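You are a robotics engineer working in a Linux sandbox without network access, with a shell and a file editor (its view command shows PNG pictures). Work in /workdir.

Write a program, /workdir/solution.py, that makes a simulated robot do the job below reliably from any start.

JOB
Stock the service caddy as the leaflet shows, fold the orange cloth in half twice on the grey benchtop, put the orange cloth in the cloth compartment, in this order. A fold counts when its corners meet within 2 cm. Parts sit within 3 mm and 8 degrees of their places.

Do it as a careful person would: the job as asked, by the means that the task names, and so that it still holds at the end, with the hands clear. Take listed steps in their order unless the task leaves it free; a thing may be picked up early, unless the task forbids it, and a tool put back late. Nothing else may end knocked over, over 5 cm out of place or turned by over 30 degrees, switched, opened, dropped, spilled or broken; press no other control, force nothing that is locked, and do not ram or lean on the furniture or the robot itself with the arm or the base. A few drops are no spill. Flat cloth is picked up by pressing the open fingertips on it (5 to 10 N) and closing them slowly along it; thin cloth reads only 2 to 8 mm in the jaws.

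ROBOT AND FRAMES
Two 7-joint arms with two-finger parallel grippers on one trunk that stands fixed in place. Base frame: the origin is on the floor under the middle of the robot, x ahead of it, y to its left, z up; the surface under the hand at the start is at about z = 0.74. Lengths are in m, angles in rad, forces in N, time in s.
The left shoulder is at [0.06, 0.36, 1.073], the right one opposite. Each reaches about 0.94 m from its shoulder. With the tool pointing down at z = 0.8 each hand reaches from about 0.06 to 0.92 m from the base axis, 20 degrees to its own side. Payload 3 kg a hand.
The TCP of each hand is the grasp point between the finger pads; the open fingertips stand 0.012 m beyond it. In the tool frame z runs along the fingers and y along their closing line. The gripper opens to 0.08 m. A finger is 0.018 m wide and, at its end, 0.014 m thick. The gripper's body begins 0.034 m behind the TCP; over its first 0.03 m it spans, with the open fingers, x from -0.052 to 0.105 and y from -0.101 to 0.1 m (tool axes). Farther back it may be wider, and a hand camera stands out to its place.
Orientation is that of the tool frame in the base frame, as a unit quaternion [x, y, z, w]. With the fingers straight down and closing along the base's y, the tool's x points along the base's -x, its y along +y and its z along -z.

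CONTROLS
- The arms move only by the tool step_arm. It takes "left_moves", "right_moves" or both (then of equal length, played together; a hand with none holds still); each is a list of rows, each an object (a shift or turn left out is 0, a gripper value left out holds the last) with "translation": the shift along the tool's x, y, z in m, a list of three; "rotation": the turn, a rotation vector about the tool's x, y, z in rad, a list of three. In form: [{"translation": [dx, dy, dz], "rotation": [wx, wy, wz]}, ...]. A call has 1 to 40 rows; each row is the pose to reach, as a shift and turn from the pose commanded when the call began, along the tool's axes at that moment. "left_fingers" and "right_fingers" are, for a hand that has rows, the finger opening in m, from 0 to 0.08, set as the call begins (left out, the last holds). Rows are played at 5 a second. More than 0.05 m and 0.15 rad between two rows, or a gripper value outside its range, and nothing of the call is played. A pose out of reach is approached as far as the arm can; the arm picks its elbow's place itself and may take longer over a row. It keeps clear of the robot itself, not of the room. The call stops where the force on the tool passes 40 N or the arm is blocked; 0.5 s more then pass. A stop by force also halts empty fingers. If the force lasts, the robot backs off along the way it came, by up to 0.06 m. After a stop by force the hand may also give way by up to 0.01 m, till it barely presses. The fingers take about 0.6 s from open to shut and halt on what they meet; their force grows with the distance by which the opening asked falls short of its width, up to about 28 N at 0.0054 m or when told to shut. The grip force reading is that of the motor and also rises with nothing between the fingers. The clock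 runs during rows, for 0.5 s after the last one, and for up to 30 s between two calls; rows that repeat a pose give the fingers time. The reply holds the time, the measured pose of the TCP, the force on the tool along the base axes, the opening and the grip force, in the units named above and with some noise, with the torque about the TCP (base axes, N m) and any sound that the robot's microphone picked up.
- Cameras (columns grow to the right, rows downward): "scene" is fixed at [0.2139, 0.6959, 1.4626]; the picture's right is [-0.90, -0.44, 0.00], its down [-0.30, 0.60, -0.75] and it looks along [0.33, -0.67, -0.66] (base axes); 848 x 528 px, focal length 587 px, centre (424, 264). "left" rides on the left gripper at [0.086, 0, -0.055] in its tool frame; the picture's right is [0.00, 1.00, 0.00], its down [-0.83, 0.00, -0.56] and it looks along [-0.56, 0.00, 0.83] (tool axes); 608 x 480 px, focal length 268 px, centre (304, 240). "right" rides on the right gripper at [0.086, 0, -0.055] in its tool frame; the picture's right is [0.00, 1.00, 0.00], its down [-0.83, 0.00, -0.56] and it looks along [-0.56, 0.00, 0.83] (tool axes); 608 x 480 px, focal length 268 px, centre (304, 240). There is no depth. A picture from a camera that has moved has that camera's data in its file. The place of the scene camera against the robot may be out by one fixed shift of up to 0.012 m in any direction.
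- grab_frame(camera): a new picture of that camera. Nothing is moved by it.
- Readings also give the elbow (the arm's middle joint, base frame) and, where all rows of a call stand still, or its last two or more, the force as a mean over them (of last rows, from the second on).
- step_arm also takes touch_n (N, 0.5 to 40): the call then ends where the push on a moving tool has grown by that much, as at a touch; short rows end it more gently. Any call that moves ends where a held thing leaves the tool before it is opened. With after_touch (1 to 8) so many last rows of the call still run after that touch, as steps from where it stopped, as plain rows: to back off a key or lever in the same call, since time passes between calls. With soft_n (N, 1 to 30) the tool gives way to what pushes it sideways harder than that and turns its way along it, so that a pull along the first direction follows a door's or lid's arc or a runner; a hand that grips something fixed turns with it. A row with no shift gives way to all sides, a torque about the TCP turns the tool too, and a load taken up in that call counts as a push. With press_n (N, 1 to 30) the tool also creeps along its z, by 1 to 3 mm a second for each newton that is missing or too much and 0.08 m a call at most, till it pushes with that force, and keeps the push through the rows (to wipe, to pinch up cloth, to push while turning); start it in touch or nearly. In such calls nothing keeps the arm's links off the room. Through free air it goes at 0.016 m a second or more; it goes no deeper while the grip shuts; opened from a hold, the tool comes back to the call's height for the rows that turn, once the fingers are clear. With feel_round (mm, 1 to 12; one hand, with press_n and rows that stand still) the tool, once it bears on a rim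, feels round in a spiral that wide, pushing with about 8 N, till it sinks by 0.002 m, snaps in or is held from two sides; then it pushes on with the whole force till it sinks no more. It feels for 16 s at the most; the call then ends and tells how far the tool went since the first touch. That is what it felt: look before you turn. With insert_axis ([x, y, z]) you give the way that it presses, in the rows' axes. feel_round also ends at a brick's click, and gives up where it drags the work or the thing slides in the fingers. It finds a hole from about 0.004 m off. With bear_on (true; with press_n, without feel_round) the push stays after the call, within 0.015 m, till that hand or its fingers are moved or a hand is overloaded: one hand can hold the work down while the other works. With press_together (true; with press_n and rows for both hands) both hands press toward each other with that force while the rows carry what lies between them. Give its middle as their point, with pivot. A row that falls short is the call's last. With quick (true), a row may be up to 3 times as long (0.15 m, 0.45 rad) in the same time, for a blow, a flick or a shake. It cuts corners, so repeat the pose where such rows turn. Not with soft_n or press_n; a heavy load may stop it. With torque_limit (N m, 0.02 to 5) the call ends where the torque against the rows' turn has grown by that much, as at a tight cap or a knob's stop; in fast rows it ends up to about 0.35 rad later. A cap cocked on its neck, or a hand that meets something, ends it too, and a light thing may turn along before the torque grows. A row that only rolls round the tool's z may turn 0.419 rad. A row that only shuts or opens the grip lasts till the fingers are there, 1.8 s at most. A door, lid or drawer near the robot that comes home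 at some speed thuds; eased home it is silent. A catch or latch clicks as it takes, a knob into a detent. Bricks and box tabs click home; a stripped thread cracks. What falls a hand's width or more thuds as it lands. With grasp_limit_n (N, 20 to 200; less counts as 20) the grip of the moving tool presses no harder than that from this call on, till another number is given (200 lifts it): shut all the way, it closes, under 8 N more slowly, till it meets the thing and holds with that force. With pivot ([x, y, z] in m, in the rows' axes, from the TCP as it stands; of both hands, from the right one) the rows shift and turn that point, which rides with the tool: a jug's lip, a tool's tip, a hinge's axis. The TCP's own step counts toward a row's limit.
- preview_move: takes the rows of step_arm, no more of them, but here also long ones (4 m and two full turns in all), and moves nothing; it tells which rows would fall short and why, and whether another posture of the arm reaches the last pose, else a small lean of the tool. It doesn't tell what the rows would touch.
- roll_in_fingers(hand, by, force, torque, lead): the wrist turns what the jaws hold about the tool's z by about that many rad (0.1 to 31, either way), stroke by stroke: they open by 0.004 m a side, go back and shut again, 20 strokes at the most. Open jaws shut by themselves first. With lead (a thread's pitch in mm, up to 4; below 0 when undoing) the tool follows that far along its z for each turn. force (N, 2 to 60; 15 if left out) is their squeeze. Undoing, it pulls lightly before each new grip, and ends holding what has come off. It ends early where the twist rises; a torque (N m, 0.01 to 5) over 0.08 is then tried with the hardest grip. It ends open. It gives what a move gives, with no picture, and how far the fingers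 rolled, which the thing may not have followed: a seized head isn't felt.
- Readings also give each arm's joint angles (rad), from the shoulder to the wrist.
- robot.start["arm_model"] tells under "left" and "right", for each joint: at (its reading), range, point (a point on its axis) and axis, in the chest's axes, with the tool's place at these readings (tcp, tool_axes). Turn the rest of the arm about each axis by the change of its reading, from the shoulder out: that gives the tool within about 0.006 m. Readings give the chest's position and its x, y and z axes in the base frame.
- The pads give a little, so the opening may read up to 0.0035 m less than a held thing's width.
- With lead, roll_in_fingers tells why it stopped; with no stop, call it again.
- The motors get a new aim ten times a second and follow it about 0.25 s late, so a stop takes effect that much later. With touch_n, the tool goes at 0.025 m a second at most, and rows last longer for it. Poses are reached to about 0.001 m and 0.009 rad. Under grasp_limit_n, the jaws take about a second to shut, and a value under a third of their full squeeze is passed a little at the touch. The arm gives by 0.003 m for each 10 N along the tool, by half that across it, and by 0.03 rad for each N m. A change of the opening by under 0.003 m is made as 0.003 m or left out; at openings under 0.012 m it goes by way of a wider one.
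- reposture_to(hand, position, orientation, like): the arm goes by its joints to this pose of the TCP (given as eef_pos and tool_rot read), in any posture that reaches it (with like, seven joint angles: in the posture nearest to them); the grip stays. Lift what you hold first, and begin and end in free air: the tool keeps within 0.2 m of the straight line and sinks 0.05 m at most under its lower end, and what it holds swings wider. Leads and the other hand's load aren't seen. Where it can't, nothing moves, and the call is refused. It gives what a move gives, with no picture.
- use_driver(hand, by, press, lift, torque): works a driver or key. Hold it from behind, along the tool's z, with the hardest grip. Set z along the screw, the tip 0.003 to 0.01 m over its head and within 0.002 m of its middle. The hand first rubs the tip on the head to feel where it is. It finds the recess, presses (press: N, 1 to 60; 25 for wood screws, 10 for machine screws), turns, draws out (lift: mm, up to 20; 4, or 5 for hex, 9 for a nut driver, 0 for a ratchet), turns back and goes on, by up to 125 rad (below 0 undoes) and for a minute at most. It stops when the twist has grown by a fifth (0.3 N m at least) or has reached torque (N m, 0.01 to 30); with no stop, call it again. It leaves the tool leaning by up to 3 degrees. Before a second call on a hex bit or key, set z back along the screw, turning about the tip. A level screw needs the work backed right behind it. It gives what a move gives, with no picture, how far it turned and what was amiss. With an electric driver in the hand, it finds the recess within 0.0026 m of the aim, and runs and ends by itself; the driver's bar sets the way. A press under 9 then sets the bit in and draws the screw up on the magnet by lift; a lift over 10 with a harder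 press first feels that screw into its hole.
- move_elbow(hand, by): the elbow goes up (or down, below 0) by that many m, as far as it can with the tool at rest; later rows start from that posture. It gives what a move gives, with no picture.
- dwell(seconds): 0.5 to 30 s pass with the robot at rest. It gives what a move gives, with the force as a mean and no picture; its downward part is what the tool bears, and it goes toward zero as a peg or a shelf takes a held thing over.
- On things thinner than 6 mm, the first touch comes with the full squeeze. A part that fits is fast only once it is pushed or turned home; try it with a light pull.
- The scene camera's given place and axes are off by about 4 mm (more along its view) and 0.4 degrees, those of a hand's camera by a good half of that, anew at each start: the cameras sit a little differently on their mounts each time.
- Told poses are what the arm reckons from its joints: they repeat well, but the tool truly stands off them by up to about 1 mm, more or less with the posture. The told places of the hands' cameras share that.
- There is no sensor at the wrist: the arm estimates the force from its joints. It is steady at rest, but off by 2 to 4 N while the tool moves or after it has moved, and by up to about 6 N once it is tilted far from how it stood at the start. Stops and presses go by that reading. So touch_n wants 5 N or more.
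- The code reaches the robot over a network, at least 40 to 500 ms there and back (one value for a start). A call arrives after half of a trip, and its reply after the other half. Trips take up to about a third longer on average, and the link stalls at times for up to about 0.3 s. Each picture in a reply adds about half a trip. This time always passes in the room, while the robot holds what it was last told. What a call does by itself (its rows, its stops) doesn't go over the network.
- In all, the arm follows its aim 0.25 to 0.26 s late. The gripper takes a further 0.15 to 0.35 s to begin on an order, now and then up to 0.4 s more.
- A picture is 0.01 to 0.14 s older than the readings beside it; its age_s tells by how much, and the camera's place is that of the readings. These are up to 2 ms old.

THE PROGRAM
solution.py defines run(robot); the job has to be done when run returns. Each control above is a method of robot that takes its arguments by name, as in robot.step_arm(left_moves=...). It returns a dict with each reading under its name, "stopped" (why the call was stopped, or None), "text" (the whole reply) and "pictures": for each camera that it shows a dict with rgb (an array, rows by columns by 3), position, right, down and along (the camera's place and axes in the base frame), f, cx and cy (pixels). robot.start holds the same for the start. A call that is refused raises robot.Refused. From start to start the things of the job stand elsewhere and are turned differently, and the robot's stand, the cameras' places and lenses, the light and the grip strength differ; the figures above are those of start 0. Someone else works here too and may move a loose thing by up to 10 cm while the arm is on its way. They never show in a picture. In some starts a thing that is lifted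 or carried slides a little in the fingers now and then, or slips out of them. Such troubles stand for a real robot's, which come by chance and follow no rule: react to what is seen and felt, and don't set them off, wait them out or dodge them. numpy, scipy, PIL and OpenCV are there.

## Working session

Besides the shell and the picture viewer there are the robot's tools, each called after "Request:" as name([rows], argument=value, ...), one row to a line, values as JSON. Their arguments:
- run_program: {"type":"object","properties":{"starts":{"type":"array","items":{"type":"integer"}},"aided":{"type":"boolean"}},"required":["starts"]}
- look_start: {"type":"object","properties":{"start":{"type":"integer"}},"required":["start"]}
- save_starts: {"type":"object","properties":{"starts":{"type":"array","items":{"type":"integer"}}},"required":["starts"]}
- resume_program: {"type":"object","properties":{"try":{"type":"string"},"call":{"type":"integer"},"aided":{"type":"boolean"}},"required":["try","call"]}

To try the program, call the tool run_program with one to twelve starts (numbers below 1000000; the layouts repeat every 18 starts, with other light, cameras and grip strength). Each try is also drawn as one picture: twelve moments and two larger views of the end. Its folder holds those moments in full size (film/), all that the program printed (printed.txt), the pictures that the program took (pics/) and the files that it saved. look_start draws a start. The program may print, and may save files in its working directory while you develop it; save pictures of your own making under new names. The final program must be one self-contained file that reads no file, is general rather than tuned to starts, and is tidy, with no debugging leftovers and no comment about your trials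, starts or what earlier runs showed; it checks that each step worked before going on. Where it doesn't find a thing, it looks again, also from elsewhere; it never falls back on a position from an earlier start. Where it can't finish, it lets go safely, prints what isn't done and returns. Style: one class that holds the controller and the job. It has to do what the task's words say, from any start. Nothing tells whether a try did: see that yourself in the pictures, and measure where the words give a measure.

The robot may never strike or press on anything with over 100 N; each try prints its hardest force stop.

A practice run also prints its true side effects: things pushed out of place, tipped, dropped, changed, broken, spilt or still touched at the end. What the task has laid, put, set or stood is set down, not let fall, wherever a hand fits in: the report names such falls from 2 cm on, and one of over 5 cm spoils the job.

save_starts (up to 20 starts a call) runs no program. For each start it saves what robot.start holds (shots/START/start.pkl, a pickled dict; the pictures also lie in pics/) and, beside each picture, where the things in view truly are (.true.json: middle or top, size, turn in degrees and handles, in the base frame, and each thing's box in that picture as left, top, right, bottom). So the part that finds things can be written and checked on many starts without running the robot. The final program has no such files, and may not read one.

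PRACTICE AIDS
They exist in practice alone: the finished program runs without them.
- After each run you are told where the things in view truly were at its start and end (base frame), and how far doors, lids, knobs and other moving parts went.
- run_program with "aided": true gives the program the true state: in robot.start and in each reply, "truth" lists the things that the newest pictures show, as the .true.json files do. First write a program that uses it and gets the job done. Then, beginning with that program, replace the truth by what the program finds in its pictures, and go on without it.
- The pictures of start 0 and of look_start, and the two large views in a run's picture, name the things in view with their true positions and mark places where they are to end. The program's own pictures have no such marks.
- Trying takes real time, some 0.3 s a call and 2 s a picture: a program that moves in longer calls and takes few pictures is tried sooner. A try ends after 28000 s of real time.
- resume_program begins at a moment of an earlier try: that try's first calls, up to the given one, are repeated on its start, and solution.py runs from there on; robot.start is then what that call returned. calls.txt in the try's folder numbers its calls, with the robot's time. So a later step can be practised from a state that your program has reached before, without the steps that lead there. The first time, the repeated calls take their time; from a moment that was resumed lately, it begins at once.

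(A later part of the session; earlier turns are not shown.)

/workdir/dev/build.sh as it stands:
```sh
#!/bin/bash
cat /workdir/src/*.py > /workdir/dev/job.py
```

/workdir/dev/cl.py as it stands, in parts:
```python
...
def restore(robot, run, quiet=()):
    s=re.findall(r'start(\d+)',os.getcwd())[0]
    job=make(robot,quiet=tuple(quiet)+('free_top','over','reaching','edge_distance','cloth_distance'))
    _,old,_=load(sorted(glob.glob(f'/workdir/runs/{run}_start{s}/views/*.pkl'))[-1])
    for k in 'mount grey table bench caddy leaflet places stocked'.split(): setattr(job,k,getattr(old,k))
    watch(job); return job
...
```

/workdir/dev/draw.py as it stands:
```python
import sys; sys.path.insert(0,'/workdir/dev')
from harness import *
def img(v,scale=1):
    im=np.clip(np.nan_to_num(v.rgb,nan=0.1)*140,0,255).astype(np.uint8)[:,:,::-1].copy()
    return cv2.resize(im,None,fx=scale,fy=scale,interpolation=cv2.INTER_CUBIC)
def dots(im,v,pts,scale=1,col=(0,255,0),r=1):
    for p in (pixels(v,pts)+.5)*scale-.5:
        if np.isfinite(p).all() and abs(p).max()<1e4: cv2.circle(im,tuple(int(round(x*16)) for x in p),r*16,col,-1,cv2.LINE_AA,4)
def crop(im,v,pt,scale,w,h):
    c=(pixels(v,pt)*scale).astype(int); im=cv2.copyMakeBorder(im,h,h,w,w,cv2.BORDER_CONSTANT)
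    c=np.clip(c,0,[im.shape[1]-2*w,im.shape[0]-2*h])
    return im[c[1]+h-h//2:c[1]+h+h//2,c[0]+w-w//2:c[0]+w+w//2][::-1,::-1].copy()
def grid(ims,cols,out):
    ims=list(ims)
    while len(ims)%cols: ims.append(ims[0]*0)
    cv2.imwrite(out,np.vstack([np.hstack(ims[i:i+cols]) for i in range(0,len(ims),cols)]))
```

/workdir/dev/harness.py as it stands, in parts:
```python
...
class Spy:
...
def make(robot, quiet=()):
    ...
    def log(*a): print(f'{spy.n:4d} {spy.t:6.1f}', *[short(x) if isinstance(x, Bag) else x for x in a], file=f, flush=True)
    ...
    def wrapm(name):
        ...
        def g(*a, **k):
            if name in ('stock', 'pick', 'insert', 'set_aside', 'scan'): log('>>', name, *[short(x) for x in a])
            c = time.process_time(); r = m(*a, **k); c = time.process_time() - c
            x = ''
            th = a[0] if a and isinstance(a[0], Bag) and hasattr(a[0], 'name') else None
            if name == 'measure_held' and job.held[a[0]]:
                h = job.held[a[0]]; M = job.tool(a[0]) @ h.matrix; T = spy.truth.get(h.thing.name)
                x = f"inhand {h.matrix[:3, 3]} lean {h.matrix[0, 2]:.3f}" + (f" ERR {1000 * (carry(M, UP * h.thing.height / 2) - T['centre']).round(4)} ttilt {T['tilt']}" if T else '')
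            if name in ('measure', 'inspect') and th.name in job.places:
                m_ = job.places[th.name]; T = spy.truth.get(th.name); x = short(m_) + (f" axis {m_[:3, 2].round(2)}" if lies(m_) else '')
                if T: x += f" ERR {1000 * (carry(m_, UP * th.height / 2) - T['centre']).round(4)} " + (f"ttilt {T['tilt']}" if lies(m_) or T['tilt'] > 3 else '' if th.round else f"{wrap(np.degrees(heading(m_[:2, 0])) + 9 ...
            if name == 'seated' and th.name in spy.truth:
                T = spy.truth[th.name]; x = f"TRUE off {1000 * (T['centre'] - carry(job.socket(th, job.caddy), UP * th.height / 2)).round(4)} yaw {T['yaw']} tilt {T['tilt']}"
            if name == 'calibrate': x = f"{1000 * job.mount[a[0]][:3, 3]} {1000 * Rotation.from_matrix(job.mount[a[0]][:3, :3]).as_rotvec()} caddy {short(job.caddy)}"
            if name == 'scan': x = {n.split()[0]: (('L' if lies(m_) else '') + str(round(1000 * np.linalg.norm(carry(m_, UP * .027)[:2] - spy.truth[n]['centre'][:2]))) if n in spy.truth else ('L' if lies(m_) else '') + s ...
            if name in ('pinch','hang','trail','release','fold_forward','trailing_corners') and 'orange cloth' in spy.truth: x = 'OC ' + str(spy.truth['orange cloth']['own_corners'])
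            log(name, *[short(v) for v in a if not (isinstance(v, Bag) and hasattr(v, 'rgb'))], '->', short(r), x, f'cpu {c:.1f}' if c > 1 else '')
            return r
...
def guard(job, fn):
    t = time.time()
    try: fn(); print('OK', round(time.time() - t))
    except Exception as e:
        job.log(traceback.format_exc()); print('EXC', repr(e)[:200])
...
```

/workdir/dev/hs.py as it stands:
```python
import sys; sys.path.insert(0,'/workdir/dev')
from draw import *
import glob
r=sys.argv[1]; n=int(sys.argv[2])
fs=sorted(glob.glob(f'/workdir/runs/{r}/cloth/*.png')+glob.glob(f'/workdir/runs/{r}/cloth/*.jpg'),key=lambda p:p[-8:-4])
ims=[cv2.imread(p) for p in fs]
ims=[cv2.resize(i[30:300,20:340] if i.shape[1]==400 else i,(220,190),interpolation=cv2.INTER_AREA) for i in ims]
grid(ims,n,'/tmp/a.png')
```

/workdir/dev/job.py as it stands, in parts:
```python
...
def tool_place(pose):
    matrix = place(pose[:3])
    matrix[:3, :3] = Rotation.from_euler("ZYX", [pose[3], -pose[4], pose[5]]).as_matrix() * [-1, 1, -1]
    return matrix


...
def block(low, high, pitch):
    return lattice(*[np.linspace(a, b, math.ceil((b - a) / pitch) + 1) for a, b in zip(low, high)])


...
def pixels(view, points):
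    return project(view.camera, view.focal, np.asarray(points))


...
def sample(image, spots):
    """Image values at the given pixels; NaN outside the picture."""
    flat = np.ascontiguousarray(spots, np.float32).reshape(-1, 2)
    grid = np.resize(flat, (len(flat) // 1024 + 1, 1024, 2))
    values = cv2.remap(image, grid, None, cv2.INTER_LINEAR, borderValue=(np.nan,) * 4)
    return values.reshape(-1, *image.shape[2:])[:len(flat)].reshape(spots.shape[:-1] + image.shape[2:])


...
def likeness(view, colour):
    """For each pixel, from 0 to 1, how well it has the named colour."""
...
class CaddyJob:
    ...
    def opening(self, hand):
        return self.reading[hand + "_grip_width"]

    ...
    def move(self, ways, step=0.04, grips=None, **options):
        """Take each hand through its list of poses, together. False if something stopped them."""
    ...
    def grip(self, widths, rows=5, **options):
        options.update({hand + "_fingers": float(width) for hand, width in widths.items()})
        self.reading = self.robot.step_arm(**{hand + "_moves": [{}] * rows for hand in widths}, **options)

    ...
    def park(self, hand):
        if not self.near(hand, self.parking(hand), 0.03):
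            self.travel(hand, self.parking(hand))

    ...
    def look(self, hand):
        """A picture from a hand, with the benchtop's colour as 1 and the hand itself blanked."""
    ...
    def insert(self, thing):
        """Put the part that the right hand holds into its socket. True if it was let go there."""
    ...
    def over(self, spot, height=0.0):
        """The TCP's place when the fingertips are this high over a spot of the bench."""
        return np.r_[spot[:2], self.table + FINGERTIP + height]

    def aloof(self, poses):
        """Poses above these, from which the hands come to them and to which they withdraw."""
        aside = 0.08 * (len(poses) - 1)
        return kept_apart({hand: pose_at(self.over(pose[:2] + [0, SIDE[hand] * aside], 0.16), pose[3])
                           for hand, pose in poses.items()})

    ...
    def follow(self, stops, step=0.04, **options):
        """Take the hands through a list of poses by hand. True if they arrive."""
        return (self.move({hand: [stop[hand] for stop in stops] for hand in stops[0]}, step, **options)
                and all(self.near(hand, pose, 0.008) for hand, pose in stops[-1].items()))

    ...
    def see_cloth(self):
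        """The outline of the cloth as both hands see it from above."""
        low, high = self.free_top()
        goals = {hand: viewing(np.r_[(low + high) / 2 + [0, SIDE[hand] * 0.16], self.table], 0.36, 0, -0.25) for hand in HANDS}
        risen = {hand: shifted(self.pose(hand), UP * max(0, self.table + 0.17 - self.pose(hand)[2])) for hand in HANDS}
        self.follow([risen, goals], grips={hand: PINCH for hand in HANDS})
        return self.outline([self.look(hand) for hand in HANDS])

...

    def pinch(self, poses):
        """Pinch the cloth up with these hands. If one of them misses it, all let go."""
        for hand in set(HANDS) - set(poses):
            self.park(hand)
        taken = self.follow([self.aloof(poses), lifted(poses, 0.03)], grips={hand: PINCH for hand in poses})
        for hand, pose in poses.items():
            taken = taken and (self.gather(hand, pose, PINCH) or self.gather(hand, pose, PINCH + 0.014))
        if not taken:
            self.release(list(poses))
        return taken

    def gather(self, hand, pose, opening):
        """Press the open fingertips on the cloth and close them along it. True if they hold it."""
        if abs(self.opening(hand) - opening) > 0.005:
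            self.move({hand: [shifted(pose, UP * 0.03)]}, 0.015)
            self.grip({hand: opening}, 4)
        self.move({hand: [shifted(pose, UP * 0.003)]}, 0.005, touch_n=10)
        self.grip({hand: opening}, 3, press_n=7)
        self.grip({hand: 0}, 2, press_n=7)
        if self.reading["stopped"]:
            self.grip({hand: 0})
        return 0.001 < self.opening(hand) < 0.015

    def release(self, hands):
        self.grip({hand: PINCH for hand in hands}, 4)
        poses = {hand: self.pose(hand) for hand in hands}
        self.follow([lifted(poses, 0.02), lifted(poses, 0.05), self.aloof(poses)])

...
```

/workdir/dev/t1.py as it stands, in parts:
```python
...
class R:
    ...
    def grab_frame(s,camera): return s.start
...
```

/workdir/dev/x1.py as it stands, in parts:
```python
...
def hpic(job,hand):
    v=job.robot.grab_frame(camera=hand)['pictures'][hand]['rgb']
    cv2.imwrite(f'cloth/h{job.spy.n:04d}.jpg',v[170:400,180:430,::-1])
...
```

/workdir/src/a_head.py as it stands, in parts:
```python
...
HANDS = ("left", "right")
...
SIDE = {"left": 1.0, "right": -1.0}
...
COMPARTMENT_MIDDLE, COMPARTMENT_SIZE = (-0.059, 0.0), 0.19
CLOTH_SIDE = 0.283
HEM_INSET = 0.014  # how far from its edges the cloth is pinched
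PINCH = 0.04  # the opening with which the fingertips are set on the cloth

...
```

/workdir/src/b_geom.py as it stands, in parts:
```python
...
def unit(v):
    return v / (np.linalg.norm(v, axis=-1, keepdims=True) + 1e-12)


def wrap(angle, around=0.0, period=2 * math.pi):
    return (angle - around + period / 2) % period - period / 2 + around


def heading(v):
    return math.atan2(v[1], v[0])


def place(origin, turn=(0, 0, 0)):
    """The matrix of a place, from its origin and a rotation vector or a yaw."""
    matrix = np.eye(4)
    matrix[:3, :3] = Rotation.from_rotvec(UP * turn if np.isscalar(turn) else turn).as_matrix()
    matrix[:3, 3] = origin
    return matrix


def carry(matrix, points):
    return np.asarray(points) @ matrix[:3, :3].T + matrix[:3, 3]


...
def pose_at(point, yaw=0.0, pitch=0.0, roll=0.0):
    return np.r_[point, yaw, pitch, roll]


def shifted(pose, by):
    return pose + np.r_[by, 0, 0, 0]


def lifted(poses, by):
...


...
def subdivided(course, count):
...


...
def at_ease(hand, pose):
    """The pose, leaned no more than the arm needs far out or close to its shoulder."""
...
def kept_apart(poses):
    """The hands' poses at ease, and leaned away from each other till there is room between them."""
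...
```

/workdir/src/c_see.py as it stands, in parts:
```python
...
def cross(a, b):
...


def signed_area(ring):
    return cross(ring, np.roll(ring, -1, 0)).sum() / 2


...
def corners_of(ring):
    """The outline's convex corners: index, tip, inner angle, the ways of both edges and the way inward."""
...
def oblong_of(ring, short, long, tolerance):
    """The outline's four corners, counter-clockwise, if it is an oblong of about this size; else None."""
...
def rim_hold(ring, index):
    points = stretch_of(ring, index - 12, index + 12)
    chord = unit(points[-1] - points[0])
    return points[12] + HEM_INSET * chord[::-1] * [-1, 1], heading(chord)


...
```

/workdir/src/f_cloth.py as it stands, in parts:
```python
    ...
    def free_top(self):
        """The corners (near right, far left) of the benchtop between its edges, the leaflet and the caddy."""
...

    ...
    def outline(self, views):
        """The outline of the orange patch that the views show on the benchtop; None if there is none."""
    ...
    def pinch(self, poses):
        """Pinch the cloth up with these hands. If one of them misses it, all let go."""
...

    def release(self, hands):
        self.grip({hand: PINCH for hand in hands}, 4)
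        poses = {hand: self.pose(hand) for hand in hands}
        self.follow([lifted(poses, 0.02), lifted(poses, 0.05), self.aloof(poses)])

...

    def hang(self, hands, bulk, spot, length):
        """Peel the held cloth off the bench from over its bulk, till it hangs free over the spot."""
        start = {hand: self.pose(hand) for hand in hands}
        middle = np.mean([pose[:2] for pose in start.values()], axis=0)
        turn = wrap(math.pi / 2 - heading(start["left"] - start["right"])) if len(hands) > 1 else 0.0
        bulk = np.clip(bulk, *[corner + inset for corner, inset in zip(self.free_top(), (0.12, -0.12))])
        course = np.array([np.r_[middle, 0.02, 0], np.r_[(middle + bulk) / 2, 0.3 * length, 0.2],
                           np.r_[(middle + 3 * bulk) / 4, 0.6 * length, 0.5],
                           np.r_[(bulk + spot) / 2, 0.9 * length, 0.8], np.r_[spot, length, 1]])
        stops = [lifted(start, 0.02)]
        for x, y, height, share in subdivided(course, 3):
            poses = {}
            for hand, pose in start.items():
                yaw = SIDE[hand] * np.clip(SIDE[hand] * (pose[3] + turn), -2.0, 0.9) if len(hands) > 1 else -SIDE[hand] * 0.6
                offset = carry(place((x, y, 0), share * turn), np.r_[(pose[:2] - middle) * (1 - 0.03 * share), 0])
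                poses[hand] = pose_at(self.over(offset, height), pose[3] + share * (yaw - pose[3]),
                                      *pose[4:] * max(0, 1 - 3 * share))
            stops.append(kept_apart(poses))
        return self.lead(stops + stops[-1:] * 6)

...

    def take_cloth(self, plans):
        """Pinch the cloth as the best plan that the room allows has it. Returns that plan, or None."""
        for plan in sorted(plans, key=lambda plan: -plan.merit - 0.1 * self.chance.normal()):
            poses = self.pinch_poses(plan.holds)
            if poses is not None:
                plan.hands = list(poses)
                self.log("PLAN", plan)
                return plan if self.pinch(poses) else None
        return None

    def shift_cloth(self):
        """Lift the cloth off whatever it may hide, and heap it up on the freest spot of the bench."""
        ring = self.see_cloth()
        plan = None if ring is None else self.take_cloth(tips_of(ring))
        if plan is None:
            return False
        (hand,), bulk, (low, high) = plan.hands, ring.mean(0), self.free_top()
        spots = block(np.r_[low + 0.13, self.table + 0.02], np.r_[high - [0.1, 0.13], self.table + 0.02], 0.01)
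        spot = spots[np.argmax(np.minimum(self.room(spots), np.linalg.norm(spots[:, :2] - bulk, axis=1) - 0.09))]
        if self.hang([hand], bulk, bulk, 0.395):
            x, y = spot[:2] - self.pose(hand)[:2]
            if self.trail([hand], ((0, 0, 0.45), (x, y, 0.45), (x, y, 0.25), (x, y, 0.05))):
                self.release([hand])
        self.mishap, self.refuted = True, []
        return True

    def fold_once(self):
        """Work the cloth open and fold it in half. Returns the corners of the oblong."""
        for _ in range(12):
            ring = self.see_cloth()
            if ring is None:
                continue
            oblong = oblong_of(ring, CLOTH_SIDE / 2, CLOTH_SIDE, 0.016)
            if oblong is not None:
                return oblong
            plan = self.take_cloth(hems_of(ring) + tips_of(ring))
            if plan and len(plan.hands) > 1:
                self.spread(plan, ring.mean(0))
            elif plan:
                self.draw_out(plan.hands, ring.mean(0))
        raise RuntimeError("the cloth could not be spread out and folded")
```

```bash
cd /workdir && tail -3 runs/019_start5/calls.txt
cat > dev/x2.py <<'EOF'
from x1 import *
def OC(job): return np.array(job.spy.truth['orange cloth']['own_corners'])
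def layer_test(job,hand,along,inset,op,roll,press=7):
    ring=job.see_cloth(); s=SIDE[hand]
    x=ring[:,0].max()-along; m=np.abs(ring[:,0]-x)<.01; e=ring[m][np.argmax(s*ring[m][:,1])]
    pose=pose_at(job.over([x,e[1]-s*inset]),0,0,-s*roll)
    job.follow([{hand:shifted(pose,UP*.15)},{hand:shifted(pose,UP*.025)}],grips={hand:op})
    job.move({hand:[shifted(pose,UP*.003)]},.005,touch_n=10); job.grip({hand:op},3,press_n=press); z=job.pose(hand)[2]
    job.grip({hand:0},2,press_n=press); w=job.opening(hand); st=job.reading['stopped']; z2=job.pose(hand)[2]
    job.move({hand:[shifted(pose,np.array([0,-s*.015,.05]))]},.01); hpic(job,hand)
    oc=OC(job); oc=oc[s*oc[:,1]>0]
    job.log('#',hand,along,inset,op,roll,'z %.4f %.4f'%(z-.752,z2-.752),'w',w,job.opening(hand),'corner z',(oc[:,2]-.74).round(3),'STOP' if st else '')
    job.move({hand:[shifted(pose,UP*.006)]},.01); job.release([hand])
EOF
cat > solution.py <<'EOF'
import sys
sys.path.insert(0, '/workdir/dev')
from x2 import *
def run(robot):
    job = restore(robot,'015',quiet=('lead','pinch_poses','take_cloth')); job.spy.cap=900
    def go():
        for a in [(.06,.014,.04,0),(.06,.014,.04,.1),(.04,.024,.055,0),(.07,.03,.04,0)]:
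            for h in HANDS: layer_test(job,h,*a)
        job.see_cloth()
    guard(job, go)
EOF
```

```text
239 494.2 s step_arm
240 494.4 s grab_frame
241 494.6 s grab_frame
```

Request:
resume_program(try="019_start5", call=241, aided=true)

```text
start 5: the program ran to its end; ended at 646 s after 99 calls; force stops 0; side effects: none; picture: runs/020_start5/film.png
truly, at the start (base frame, m): white cleaner bottle middle [0.373, 0.054, 0.776], turned 152.0 degrees; black battery pack middle [0.698, 0.254, 0.769], turned 89.0 degrees; green screw tube middle [0.532, 0.179, 0.769], turned 71.0 degrees; brown oil bottle middle [0.423, 0.228, 0.77], turned -49.0 degrees; yellow grease pot middle [0.301, 0.086, 0.76], turned -54.0 degrees; purple fuse box middle [0.304, 0.007, 0.76], turned -100.0 degrees; blue servo tester middle [0.498, 0.258, 0.767], turned 123.0 degrees; red horn box middle [0.452, 0.111, 0.761], turned -155.0 degrees; orange cloth middle [0.389, -0.144, 0.761], its own corners [[0.489, -0.13, 0.741], [0.423, -0.193, 0.741], [0.333, -0.155, 0.743], [0.438, -0.104, 0.76]], 21% lying open; grey benchtop top [0.543, -0.125, 0.74], turned -90.0 degrees; cloth compartment top [0.396, -0.403, 0.744], turned -90.0 degrees; service caddy leaflet middle [0.698, 0.0, 0.873], turned -88.0 degrees; service caddy middle [0.455, -0.403, 0.752], turned -90.0 degrees
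truly, at the end (base frame, m): white cleaner bottle middle [0.583, -0.333, 0.78], turned -149.0 degrees; black battery pack middle [0.583, -0.379, 0.773], turned 90.0 degrees; green screw tube middle [0.583, -0.427, 0.773], turned 132.0 degrees; brown oil bottle middle [0.583, -0.474, 0.774], turned 6.0 degrees; yellow grease pot middle [0.521, -0.333, 0.764], turned -46.0 degrees; purple fuse box middle [0.521, -0.379, 0.764], turned -90.0 degrees; blue servo tester middle [0.522, -0.427, 0.771], turned 90.0 degrees; red horn box middle [0.521, -0.474, 0.765], turned -90.0 degrees; orange cloth middle [0.45, 0.012, 0.744], its own corners [[0.512, 0.153, 0.743], [0.503, 0.151, 0.759], [0.522, -0.127, 0.741], [0.507, -0.105, 0.741]], 47% lying open; grey benchtop top [0.543, -0.125, 0.74], turned -90.0 degrees; cloth compartment top [0.396, -0.403, 0.744], turned -90.0 degrees; service caddy leaflet middle [0.698, 0.0, 0.873], turned -88.0 degrees; service caddy middle [0.455, -0.403, 0.752], turned -90.0 degrees
OK 328
```

```bash
cd /workdir && grep '#\|STOP' runs/020_start5/log.txt | cut -c13-200; python dev/hs.py 020_start5 6
```

```text
# left 0.06 0.014 0.04 0 z 0.0016 0.0017 w 0.0021 0.0021 corner z [0.057 0.065] 
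# right 0.06 0.014 0.04 0 z 0.0016 0.0016 w 0.0032 0.0032 corner z [0.046 0.046] 
  . 5r l[0.4523, 0.141, 0.7557] w0.04 F[0.6, 0.1, 1.0] {'touch_n': 10} STOP changed by as much as was asked; the command 
# left 0.06 0.014 0.04 0.1 z 0.0034 0.0027 w 0.0021 0.0021 corner z [0.051 0.063] 
# right 0.06 0.014 0.04 0.1 z 0.0037 0.0022 w 0.0035 0.0035 corner z [0.047 0.043] 
# left 0.04 0.024 0.055 0 z 0.0019 0.0019 w 0.0023 0.0023 corner z [0.068 0.078] 
# right 0.04 0.024 0.055 0 z 0.0018 0.0018 w 0.0032 0.003 corner z [0.058 0.048] 
# left 0.07 0.03 0.04 0 z 0.0023 0.0024 w 0.0018 0.0018 corner z [0.006 0.056] 
# right 0.07 0.03 0.04 0 z 0.0019 0.0022 w 0.0037 0.0037 corner z [0.036 0.033] 
```

View /tmp/a.png

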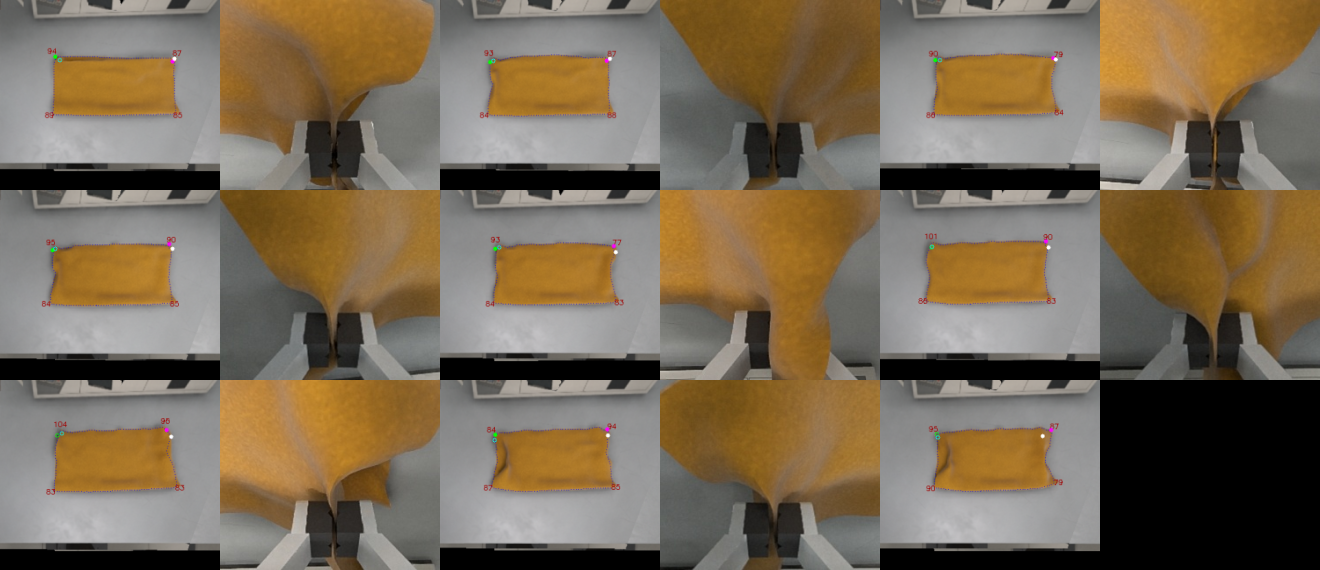

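```bash
cd /workdir && python - <<'EOF'
s=open('src/f_cloth.py').read()
a=s.index('    def hang('); b=s.index('    def take_cloth')
s=s[:a]+'''    def hang(self, hands, bulk, spot, length, yaw=None):
        """Peel the held cloth off the bench from over its bulk, till it hangs free over the spot."""
        start = {hand: self.pose(hand) for hand in hands}
        middle = np.mean([pose[:2] for pose in start.values()], axis=0)
        turn = wrap(math.pi / 2 - heading(start["left"] - start["right"])) if len(hands) > 1 else 0.0
        bulk = np.clip(bulk, *[corner + inset for corner, inset in zip(self.free_top(), (0.1, -0.1))])
        course = np.array([np.r_[middle, 0.02, 0], np.r_[(middle + bulk) / 2, 0.3 * length, 0.2],
                           np.r_[(middle + 3 * bulk) / 4, 0.6 * length, 0.5],
                           np.r_[(bulk + spot) / 2, 0.9 * length, 0.8], np.r_[spot, length, 1]])
        stops = [lifted(start, 0.02)]
        for x, y, height, share in subdivided(course, 3):
            poses = {}
            for hand, pose in start.items():
                goal = SIDE[hand] * np.clip(SIDE[hand] * (pose[3] + turn), -2.0, 0.9) if yaw is None else yaw
                offset = carry(place((x, y, 0), share * turn), np.r_[(pose[:2] - middle) * (1 - 0.03 * share), 0])
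                poses[hand] = pose_at(self.over(offset, height), pose[3] + share * (goal - pose[3]),
                                      *pose[4:] * max(0, 1 - 3 * share))
            stops.append(kept_apart(poses))
        return self.lead(stops + stops[-1:] * 6)

    def trail(self, hands, way, course):
        """Take the hands, as they stand to each other, this way through a course of (distance, height)."""
        start = {hand: self.pose(hand) for hand in hands}
        return self.lead([kept_apart({hand: pose_at(self.over(pose[:2] + distance * np.array(way), height), pose[3])
                                      for hand, pose in start.items()}) for distance, height in course], 0.02)

    def draw_out(self, hand, bulk):
        """Hang the cloth from one point and lay it along the bench: its lowest corner trails."""
        low, high = self.free_top()
        if (self.hang([hand], bulk, np.array([(low[0] + high[0]) / 2, low[1] + 0.04]), 0.395, -SIDE[hand] * 0.6) and
                self.trail([hand], (0, 1), ((0.055, 0.36), (0.13, 0.32), (0.3, 0.17), (0.45, 0.03), (0.49, 0.006)))):
            self.release([hand])

    def spread(self, plan, bulk):
        """Hang the cloth from two points of a hem and lay it down toward the robot.

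        If it hangs from its far corners and comes to lie square, it is folded instead. True if so.
        """
        low, high = self.free_top()
        far = cross(self.pose("left")[:2] - self.pose("right")[:2], bulk - self.pose("right")[:2]) > 0
        spot = np.array([min(high[0] - 0.05, low[0] + 0.36), np.clip(0, low[1] + 0.2, high[1] - 0.2)])
        more = 0.0 if plan.whole else 0.02
        if not (self.hang(HANDS, bulk, spot, 0.29 + more) and self.trail(HANDS, (-1, 0), np.add(HALF_LAY, (0, more)))):
            return False
        corners = self.trailing_corners(HANDS, (-1, 0), CLOTH_SIDE) if plan.whole and far else None
        if corners is not None:
            return self.fold_back({"left": HEM_INSET / CLOTH_SIDE, "right": 1 - HEM_INSET / CLOTH_SIDE}, corners, 0.005)
        rest = min(0.11 + more, self.pose("left")[0] - low[0] - 0.025)
        if self.trail(HANDS, (-1, 0), ((0.55 * rest, 0.08), (0.9 * rest, 0.03), (rest, 0.006))):
            self.release(HANDS)
        return False

    def trailing_corners(self, hands, way, width):
        """The two corners of the edge that trails behind the hands; None unless it lies square."""
        middle = np.mean([self.pose(hand)[:2] for hand in hands], axis=0) - 0.175 * np.array(way)
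        rings = [self.outline([self.look(hand)]) for hand in hands]
        found = []
        for ring, side in ((rings[0], -1), (rings[-1], 1)):
            expected = middle + side * width / 2 * square_to(way)
            found += [corner.tip for corner in ([] if ring is None else corners_of(ring))
                      if np.linalg.norm(corner.tip - expected) < 0.04 and abs(corner.angle - math.pi / 2) < 0.4][:1]
        self.log("#", found)
        return np.array(found) if len(found) == 2 and abs(math.dist(*found) - width) < 0.016 else None

    def fold_back(self, shares, corners, height):
        """Carry the held edge back onto the trailing one; each hand holds it at a share of its length."""
        way = -square_to(unit(corners[1] - corners[0]))
        turn = wrap(heading(way), 0, math.pi / 2)
        stops = [kept_apart({hand: pose_at(self.over(corners[0] + share * (corners[1] - corners[0]) + distance * way,
                                                     height + rise), self.pose(hand)[3] + turn)
                             for hand, share in shares.items()}) for distance, rise in FOLD_ARC]
        if not self.lead(stops, 0.02):
            return False
        self.release(list(shares))
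        return True

'''+s[b:]
a=s.index('            x, y = spot[:2] - self.pose(hand)[:2]'); b=s.index('                self.release([hand])\n        self.mishap')
s=s[:a]+'''            if self.trail([hand], spot[:2] - self.pose(hand)[:2], ((0, 0.45), (1, 0.45), (1, 0.25), (1, 0.05))):
'''+s[b:]
s=s.replace("if self.hang([hand], bulk, bulk, 0.395):","if self.hang([hand], bulk, bulk, 0.395, -SIDE[hand] * 0.6):")
s=s.replace("self.draw_out(plan.hands, ring.mean(0))","self.draw_out(plan.hands[0], ring.mean(0))")
s+='''
    def pinch_end(self, hand, ring, corners, share):
        """Pinch all layers of the folded cloth at its left edge, a share of the way from the far corner."""
        far, near = np.roll(corners, -np.argmax((corners + np.roll(corners, -1, 0))[:, 1]), 0)[:2]
        edge = ring[np.argmin(np.linalg.norm(ring - (far + share * (near - far)), axis=1))]
        pose = pose_at(self.over(edge + HEM_INSET * square_to(unit(near - far))), heading(far - near))
        return self.pinch({hand: pose})

    def fold_again(self, ring, corners):
        """Hang the oblong from its left end, lay half of it down, and carry that end back onto the other."""
        hand, middle = "right", corners.mean(0)
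        if not (self.pinch_end(hand, ring, corners, 0.5) and self.hang([hand], middle, middle + [0, 0.1], 0.29, 0.0)
                and self.trail([hand], (0, -1), HALF_LAY)):
            return False
        trailing = self.trailing_corners([hand], (0, -1), CLOTH_SIDE / 2)
        if trailing is not None:
            return self.fold_back({hand: 0.5}, trailing, 0.008)
        if self.trail([hand], (0, -1), ((0.06, 0.08), (0.1, 0.03), (0.11, 0.006))):
            self.release([hand])
        return False

    def stow(self, ring, corners):
        """Carry the folded cloth to its compartment by its open edge, and lay it in."""
        hand, middle = "right", corners.mean(0)
        goal = carry(self.caddy, np.r_[COMPARTMENT_MIDDLE, 0])[:2] + [0.02, 0.048]
        if not (self.pinch_end(hand, ring, corners, 0.35) and self.hang([hand], middle, middle, 0.2, 0.0)):
            return False
        course = ((0.13, 0.2), (0.13, 0.2), (0.13, 0.15), (0.11, 0.12), (0.07, 0.085), (0.03, 0.04), (0, 0.012), (0, 0.012))
        if not self.lead([{hand: at_ease(hand, pose_at(self.over(goal - [0, before], height)))} for before, height in course], 0.02):
            return False
        self.release([hand], 0.03)
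        return True
'''
s=s.replace('''    def release(self, hands):
        self.grip({hand: PINCH for hand in hands}, 4)''','''    def release(self, hands, opening=PINCH):
        self.grip({hand: opening for hand in hands}, 4)''')
open('src/f_cloth.py','w').write(s)
s=open('src/a_head.py').read()
s=s.replace('''
LID =''','''# The fingertips' courses as (distance, height). The first lays half of a hanging cloth down;
# the second, measured from the edge that trails, carries the held edge back onto it.
HALF_LAY = ((0.03, 0.255), (0.09, 0.22), (0.16, 0.185), (0.22, 0.15))
FOLD_ARC = ((0.16, 0.115), (0.13, 0.105), (0.09, 0.09), (0.05, 0.06), (0.025, 0.03), (0.012, 0.011), (0.007, 0), (0.007, 0))

LID =''',1)
open('src/a_head.py','w').write(s)
s=open('src/c_see.py').read()
s=s.replace('''def signed_area''','''def square_to(way):
    """The direction a quarter turn to the left of this one."""
    return np.array([-way[1], way[0]])


def signed_area''').replace("HEM_INSET * chord[::-1] * [-1, 1]","HEM_INSET * square_to(chord)")
open('src/c_see.py','w').write(s)
s=open('dev/harness.py').read()
s=s.replace("'fold_forward'","'fold_back','stow'")
open('dev/harness.py','w').write(s)
EOF
sh dev/build.sh
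cat > solution.py <<'EOF'
import sys
sys.path.insert(0, '/workdir/dev')
from x2 import *
def run(robot):
    job = restore(robot,'015',quiet=('pinch_poses','take_cloth')); job.spy.cap=900
    lead=job.lead
    def l2(*a,**k):
        r=lead(*a,**k); hpic(job,'right'); v=job.robot.grab_frame(camera='scene')['pictures']['scene']['rgb']; cv2.imwrite(f'cloth/s{job.spy.n:04d}.jpg',v[120:380,280:600,::-1]); return r
    job.lead=l2
    def go():
        ring=job.see_cloth(); c=oblong_of(ring,.1415,.283,.03)
        job.fold_again(ring,c)
        ring=job.see_cloth(); c=oblong_of(ring,.1415,.1415,.05)
        job.stow(ring,c); hpic(job,'right'); job.see_cloth()
    guard(job, go)
EOF
```

```text
(no output)
```

Request:
resume_program(try="019_start5", call=241, aided=true)

```text
start 5: the program ran to its end; ended at 529 s after 23 calls; force stops 0; side effects: none; picture: runs/021_start5/film.png
truly, at the start (base frame, m): white cleaner bottle middle [0.373, 0.054, 0.776], turned 152.0 degrees; black battery pack middle [0.698, 0.254, 0.769], turned 89.0 degrees; green screw tube middle [0.532, 0.179, 0.769], turned 71.0 degrees; brown oil bottle middle [0.423, 0.228, 0.77], turned -49.0 degrees; yellow grease pot middle [0.301, 0.086, 0.76], turned -54.0 degrees; purple fuse box middle [0.304, 0.007, 0.76], turned -100.0 degrees; blue servo tester middle [0.498, 0.258, 0.767], turned 123.0 degrees; red horn box middle [0.452, 0.111, 0.761], turned -155.0 degrees; orange cloth middle [0.389, -0.144, 0.761], its own corners [[0.489, -0.13, 0.741], [0.423, -0.193, 0.741], [0.333, -0.155, 0.743], [0.438, -0.104, 0.76]], 21% lying open; grey benchtop top [0.543, -0.125, 0.74], turned -90.0 degrees; cloth compartment top [0.396, -0.403, 0.744], turned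 -90.0 degrees; service caddy leaflet middle [0.698, 0.0, 0.873], turned -88.0 degrees; service caddy middle [0.455, -0.403, 0.752], turned -90.0 degrees
truly, at the end (base frame, m): white cleaner bottle middle [0.583, -0.333, 0.78], turned -149.0 degrees; black battery pack middle [0.583, -0.379, 0.773], turned 90.0 degrees; green screw tube middle [0.583, -0.427, 0.773], turned 132.0 degrees; brown oil bottle middle [0.583, -0.474, 0.774], turned 6.0 degrees; yellow grease pot middle [0.521, -0.333, 0.764], turned -46.0 degrees; purple fuse box middle [0.521, -0.379, 0.764], turned -90.0 degrees; blue servo tester middle [0.522, -0.427, 0.771], turned 90.0 degrees; red horn box middle [0.521, -0.474, 0.765], turned -90.0 degrees; orange cloth middle [0.432, -0.068, 0.746], its own corners [[0.46, -0.052, 0.741], [0.488, -0.24, 0.746], [0.509, 0.047, 0.751], [0.401, 0.085, 0.741]], 48% lying open; grey benchtop top [0.543, -0.125, 0.74], turned -90.0 degrees; cloth compartment top [0.396, -0.403, 0.744], turned -90.0 degrees; service caddy leaflet middle [0.698, 0.0, 0.873], turned -88.0 degrees; service caddy middle [0.455, -0.403, 0.752], turned -90.0 degrees
EXC AttributeError("'NoneType' object has no attribute 'mean'")
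```

```bash
cd /workdir && cat > dev/oc.sh <<'EOF'
grep -v '  \. \| lead ' /workdir/runs/$1/log.txt | sed -E 's/\{holds.*hands=/{/; s/\(\([-0-9., ()]*\)\)//' | cut -c1-${2:-210}; grep 'STOP\|reach' /workdir/runs/$1/log.txt | grep -v 'changed by' | cut -c1-250
EOF
sh dev/oc.sh 021_start5; python dev/hs.py 021_start5 8
```

```text
   3  495.7 see_cloth -> arr(428, 2)  
   3  495.7 TRUE [[0.506, 0.157, 0.741], [0.497, 0.145, 0.766], [0.494, -0.13, 0.742], [0.501, -0.135, 0.742]] 0.48 0.766
   8  507.1 pinch {right:[0.4368, 0.1457, 0.7524, -0.0404, 0.0, 0.0]} -> True OC [[0.502, 0.174, 0.741], [0.489, 0.159, 0.768], [0.492, -0.113, 0.742], [0.5, -0.118, 0.742]] 
   8  507.1 pinch_end right arr(428, 2) [[0.3697, -0.135], [0.4998, -0.1322], [0.5045, 0.1562], [0.3698, 0.1616]] 0.5000 -> True  
  11  513.4 hang (right) [0.436, 0.0127] [0.436, 0.1127] 0.2900 0.0000 -> True OC [[0.447, 0.105, 0.862], [0.471, 0.157, 1.02], [0.486, 0.088, 0.756], [0.432, 0.1, 0.743]] 
  14  517.8 trail (right) (0, -1)  -> True OC [[0.447, -0.032, 0.744], [0.473, -0.063, 0.885], [0.515, 0.06, 0.751], [0.428, 0.094, 0.743]] 
  15  517.8 # [array([0.5216, 0.0651])]
  15  517.8 trailing_corners (right) (0, -1) 0.1415 -> None OC [[0.447, -0.032, 0.744], [0.473, -0.064, 0.885], [0.515, 0.06, 0.751], [0.428, 0.094, 0.743]] 
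  18  521.4 trail (right) (0, -1)  -> True OC [[0.459, -0.052, 0.741], [0.473, -0.198, 0.77], [0.509, 0.047, 0.751], [0.401, 0.085, 0.741]] 
  20  525.9 release (right) -> None OC [[0.46, -0.052, 0.741], [0.488, -0.24, 0.746], [0.509, 0.047, 0.751], [0.401, 0.085, 0.741]] 
  20  525.9 fold_again arr(428, 2) [[0.3697, -0.135], [0.4998, -0.1322], [0.5045, 0.1562], [0.3698, 0.1616]] -> False  
  23  528.5 see_cloth -> arr(427, 2)  
  23  528.5 TRUE [[0.46, -0.052, 0.741], [0.488, -0.24, 0.746], [0.509, 0.047, 0.751], [0.401, 0.085, 0.741]] 0.48 0.765
  23  528.5 Traceback (most recent call last):
  File "/workdir/dev/harness.py", line 79, in guard
    try: fn(); print('OK', round(time.time() - t))
         ~~^^
  File "solution.py", line 14, in go
    job.stow(ring,c); hpic(job,'right'); job.see_cloth()
    ~~~~~~~~^^^^^^^^
  File "/workdir/dev/harness.py", line 43, in g
    c = time.process_time(); r = m(*a, **k); c = time.process_time() - c
                                 ~^^^^^^^^^
  File "/workdir/dev/job.py", line 1702, in stow
    hand, middle = "right", corners.mean(0)
                            ^^^^^^^^^^^^
AttributeError: 'NoneType' object has no attribute 'mean'
```

View /tmp/a.png

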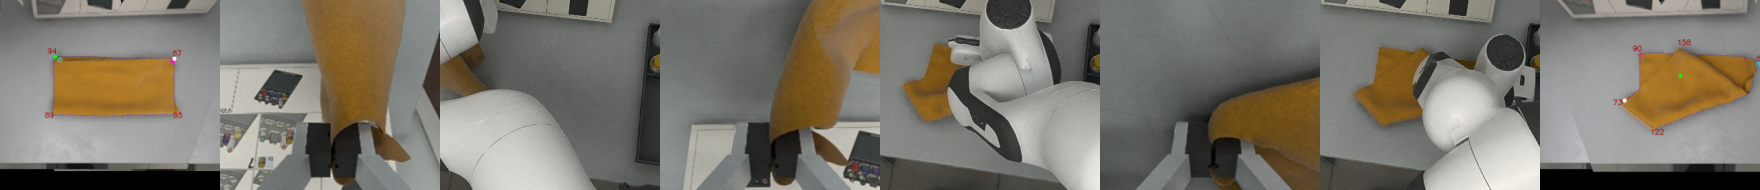

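```bash
cd /workdir && grep "press_n" runs/021_start5/log.txt | cut -c1-120; python - <<'EOF'
s=open('src/f_cloth.py').read()
a=s.index('    def pinch(self'); b=s.index('    def gather')
s=s[:a]+'''    def pinch(self, poses, opening=PINCH):
        """Pinch the cloth up with these hands. If one of them misses it, all let go."""
        for hand in set(HANDS) - set(poses):
            self.park(hand)
        taken = self.follow([self.aloof(poses), lifted(poses, 0.03)], grips={hand: opening for hand in poses})
        for hand, pose in poses.items():
            taken = taken and (self.gather(hand, pose, opening) or self.gather(hand, pose, opening + 0.014))
        if not taken:
            self.release(list(poses))
        return taken

'''+s[b:]
a=s.index('    def pinch_end'); b=s.index('    def fold_again')
s=s[:a]+'''    def pinch_end(self, hand, ring, corners, share):
        """Pinch all layers of the folded cloth at its left edge, a share of the way from the far corner."""
        far, near = np.roll(corners, -np.argmax((corners + np.roll(corners, -1, 0))[:, 1]), 0)[:2]
        edge = ring[np.argmin(np.linalg.norm(ring - (far + share * (near - far)), axis=1))]
        inward = square_to(unit(near - far))
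        pose = pose_at(self.over(edge + (WIDE_PINCH / 2 - 0.005) * inward), heading(far - near))
        if not (self.pinch({hand: pose}, WIDE_PINCH) and self.lead([{hand: shifted(pose, np.r_[along * inward, height])}
                                                                    for along, height in ((0, 0.02), (0.05, 0.07))])):
            return False
        view = self.look(hand)
        spots = np.c_[pose[:2] + block((-0.03, -0.004), (0.03, 0.004), 0.004) @ [square_to(inward), inward], np.full(48, self.table)]
        left = np.nanmean(sample(likeness(view, "orange"), pixels(view, spots)))
        self.log("# left", left)
        if left < 0.3:
            return True
        if self.lead([{hand: shifted(pose, np.r_[along * inward, height])} for along, height in ((0.01, 0.03), (-0.015, 0.005))]):
            self.release([hand], WIDE_PINCH)
        return False

'''+s[b:]
s=s.replace("def fold_back(self, shares, corners, height):","def fold_back(self, shares, corners, height, opening):").replace("self.release(list(shares))","self.release(list(shares), opening)").replace("corners, 0.005)","corners, 0.005, PINCH)").replace("trailing, 0.008)","trailing, 0.008, WIDE_PINCH)")
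s=s.replace("+ distance * way,\n                                                     height + rise)","+ (distance + (opening - PINCH) / 2) * way,\n                                                     height + rise)")
s=s.replace("middle + [0, 0.1], 0.29, 0.0)","middle + [0, 0.1], 0.28, 0.0)").replace("(0, -1), HALF_LAY)","(0, -1), np.add(HALF_LAY, (0, -0.015)))")
open('src/f_cloth.py','w').write(s)
s=open('src/a_head.py').read()
s=s.replace('''PINCH = 0.04  # the opening with which the fingertips are set on the cloth''','''PINCH, WIDE_PINCH = 0.04, 0.06  # the openings with which the fingertips are set on one layer, and on several''')
open('src/a_head.py','w').write(s)
EOF
sh dev/build.sh; python -c "
import sys; sys.path.insert(0,'dev')
from job import *
print(block((-0.03, -0.004), (0.03, 0.004), 0.004).shape)"
cat > solution.py <<'EOF'
import sys
sys.path.insert(0, '/workdir/dev')
from x2 import *
def run(robot):
    job = restore(robot,'015',quiet=('pinch_poses','take_cloth')); job.spy.cap=900
    lead=job.lead
    def l2(*a,**k):
        r=lead(*a,**k); v=job.robot.grab_frame(camera='right')['pictures']['right']['rgb']; cv2.imwrite(f'cloth/s{job.spy.n:04d}.jpg',v[:,:,::-1]); return r
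    job.lead=l2
    def go():
        for k in range(3):
            ring=job.see_cloth(); c=oblong_of(ring,.1415,.283,.03)
            if c is None: break
            job.fold_again(ring,c)
        c=oblong_of(ring,.1415,.1415,.05)
        job.stow(ring,c); hpic(job,'right'); job.see_cloth()
    guard(job, go)
EOF
```

```text
   7  505.7   . 3r r[0.4369, 0.1452, 0.7536] w0.04 F[0.8, -0.3, 8.1] {'press_n': 7, 'right_fingers': 0.04}  
   8  507.1   . 2r r[0.4374, 0.1455, 0.7538] w0.0018 F[0.8, 0.8, 7.5] {'press_n': 7, 'right_fingers': 0.0}  
(48, 2)
```

Request:
resume_program(try="019_start5", call=241, aided=true)

```text
start 5: the program ran to its end; ended at 548 s after 33 calls; force stops 0; side effects: none; picture: runs/022_start5/film.png
truly, at the start (base frame, m): white cleaner bottle middle [0.373, 0.054, 0.776], turned 152.0 degrees; black battery pack middle [0.698, 0.254, 0.769], turned 89.0 degrees; green screw tube middle [0.532, 0.179, 0.769], turned 71.0 degrees; brown oil bottle middle [0.423, 0.228, 0.77], turned -49.0 degrees; yellow grease pot middle [0.301, 0.086, 0.76], turned -54.0 degrees; purple fuse box middle [0.304, 0.007, 0.76], turned -100.0 degrees; blue servo tester middle [0.498, 0.258, 0.767], turned 123.0 degrees; red horn box middle [0.452, 0.111, 0.761], turned -155.0 degrees; orange cloth middle [0.389, -0.144, 0.761], its own corners [[0.489, -0.13, 0.741], [0.423, -0.193, 0.741], [0.333, -0.155, 0.743], [0.438, -0.104, 0.76]], 21% lying open; grey benchtop top [0.543, -0.125, 0.74], turned -90.0 degrees; cloth compartment top [0.396, -0.403, 0.744], turned -90.0 degrees; service caddy leaflet middle [0.698, 0.0, 0.873], turned -88.0 degrees; service caddy middle [0.455, -0.403, 0.752], turned -90.0 degrees
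truly, at the end (base frame, m): white cleaner bottle middle [0.583, -0.333, 0.78], turned -149.0 degrees; black battery pack middle [0.583, -0.379, 0.773], turned 90.0 degrees; green screw tube middle [0.583, -0.427, 0.773], turned 132.0 degrees; brown oil bottle middle [0.583, -0.474, 0.774], turned 6.0 degrees; yellow grease pot middle [0.521, -0.333, 0.764], turned -46.0 degrees; purple fuse box middle [0.521, -0.379, 0.764], turned -90.0 degrees; blue servo tester middle [0.522, -0.427, 0.771], turned 90.0 degrees; red horn box middle [0.521, -0.474, 0.765], turned -90.0 degrees; orange cloth middle [0.438, 0.078, 0.744], its own corners [[0.49, 0.217, 0.741], [0.484, 0.223, 0.745], [0.49, -0.06, 0.742], [0.493, -0.07, 0.742]], 45% lying open; grey benchtop top [0.543, -0.125, 0.74], turned -90.0 degrees; cloth compartment top [0.396, -0.403, 0.744], turned -90.0 degrees; service caddy leaflet middle [0.698, 0.0, 0.873], turned -88.0 degrees; service caddy middle [0.455, -0.403, 0.752], turned -90.0 degrees
EXC AttributeError("'NoneType' object has no attribute 'mean'")
```

```bash
cd /workdir && sh dev/oc.sh 022_start5 | grep -v '^  *[F~a-z]'; grep "fingers': 0.0}" runs/022_start5/log.txt | cut -c1-80; python dev/hs.py 022_start5 8
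```

```text
   3  495.8 see_cloth -> arr(428, 2)  
   3  495.8 TRUE [[0.506, 0.157, 0.741], [0.497, 0.145, 0.766], [0.494, -0.13, 0.742], [0.501, -0.135, 0.742]] 0.48 0.766
   8  508.4 pinch {right:[0.4364, 0.1347, 0.7524, -0.0404, 0.0, 0.0]} 0.0600 -> True OC [[0.479, 0.17, 0.741], [0.485, 0.168, 0.767], [0.492, -0.108, 0.742], [0.498, -0.114, 0.742]] 
  11  510.6 # left 0.9797697
  15  517.4 release (right) 0.0600 -> None OC [[0.501, 0.183, 0.741], [0.502, 0.185, 0.754], [0.49, -0.103, 0.742], [0.496, -0.109, 0.742]] 
  15  517.4 pinch_end right arr(428, 2) [[0.3697, -0.135], [0.4998, -0.1322], [0.5045, 0.1562], [0.3698, 0.1616]] 0.5000 -> False  
  15  517.4 fold_again arr(428, 2) [[0.3697, -0.135], [0.4998, -0.1322], [0.5045, 0.1562], [0.3698, 0.1616]] -> False  
  18  521.2 see_cloth -> arr(430, 2)  
  18  521.2 TRUE [[0.501, 0.183, 0.741], [0.502, 0.185, 0.754], [0.49, -0.103, 0.742], [0.496, -0.109, 0.742]] 0.48 0.757
  23  535.7 pinch {right:[0.438, 0.1476, 0.7524, -0.0219, 0.0, 0.0]} 0.0600 -> True OC [[0.481, 0.196, 0.741], [0.473, 0.198, 0.744], [0.492, -0.074, 0.742], [0.495, -0.084, 0.742]] 
  26  537.1 # left 0.7350685
  30  543.2 release (right) 0.0600 -> None OC [[0.49, 0.217, 0.741], [0.484, 0.223, 0.745], [0.49, -0.06, 0.742], [0.493, -0.07, 0.742]] 
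  30  543.2 pinch_end right arr(430, 2) [[0.3658, -0.1041], [0.4941, -0.107], [0.5066, 0.1847], [0.3749, 0.1876]] 0.5000 -> False  
  30  543.2 fold_again arr(430, 2) [[0.3658, -0.1041], [0.4941, -0.107], [0.5066, 0.1847], [0.3749, 0.1876]] -> False  
  33  547.0 see_cloth -> arr(429, 2)  
  33  547.0 TRUE [[0.49, 0.217, 0.741], [0.484, 0.223, 0.745], [0.49, -0.06, 0.742], [0.493, -0.07, 0.742]] 0.45 0.774
  33  547.0 Traceback (most recent call last):
                            ^^^^^^^^^^^^
AttributeError: 'NoneType' object has no attribute 'mean'

   8  508.4   . 2r r[0.4379, 0.1357, 0.7538] w0.0025 F[2.1, 1.2, 7.7] {'press_n'
  23  535.7   . 2r r[0.4384, 0.1475, 0.7538] w0.003 F[2.1, -0.5, 6.6] {'press_n'
```

View /tmp/a.png

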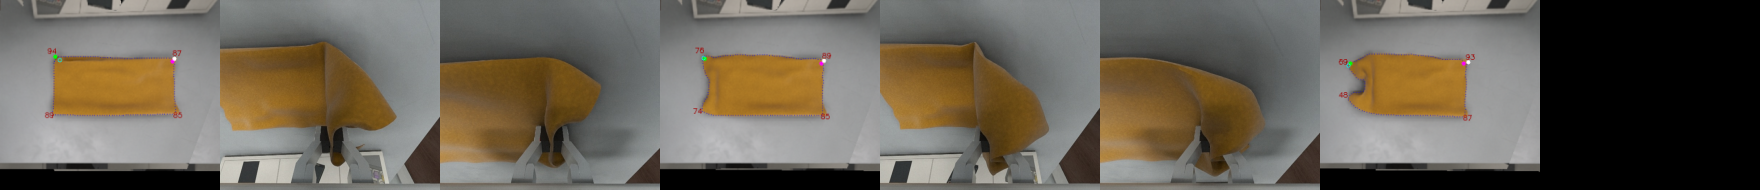

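```bash
cd /workdir && python - <<'EOF'
s=open('src/f_cloth.py').read()
a=s.index('    def pinch_end'); b=s.index('    def fold_again')
s=s[:a]+'''    def pinch_end(self, hand, ring, corners, share):
        """Pinch all layers of the folded cloth at its left edge, a share of the way from the far corner."""
        far, near = np.roll(corners, -np.argmax((corners + np.roll(corners, -1, 0))[:, 1]), 0)[:2]
        edge = ring[np.argmin(np.linalg.norm(ring - (far + share * (near - far)), axis=1))]
        inward = square_to(unit(near - far))
        pose = pose_at(self.over(edge + 0.016 * inward), heading(far - near), 0, -0.06)
        return self.pinch({hand: pose}, PINCH)

'''+s[b:]
s=s.replace("trailing, 0.008, WIDE_PINCH)","trailing, 0.008, PINCH)").replace("middle + [0, 0.1], 0.28, 0.0)","middle + [0, 0.1], 0.29, 0.0)").replace("(0, -1), np.add(HALF_LAY, (0, -0.015)))","(0, -1), HALF_LAY)")
open('src/f_cloth.py','w').write(s)
EOF
sh dev/build.sh; python -c "
import sys; sys.path.insert(0,'dev')
from job import *
print(carry(tool_place(pose_at((0,0,0),0,0,-.06)),[0,.02,0]))"
```

```text
[ 0.          0.01996401 -0.00119928]
```

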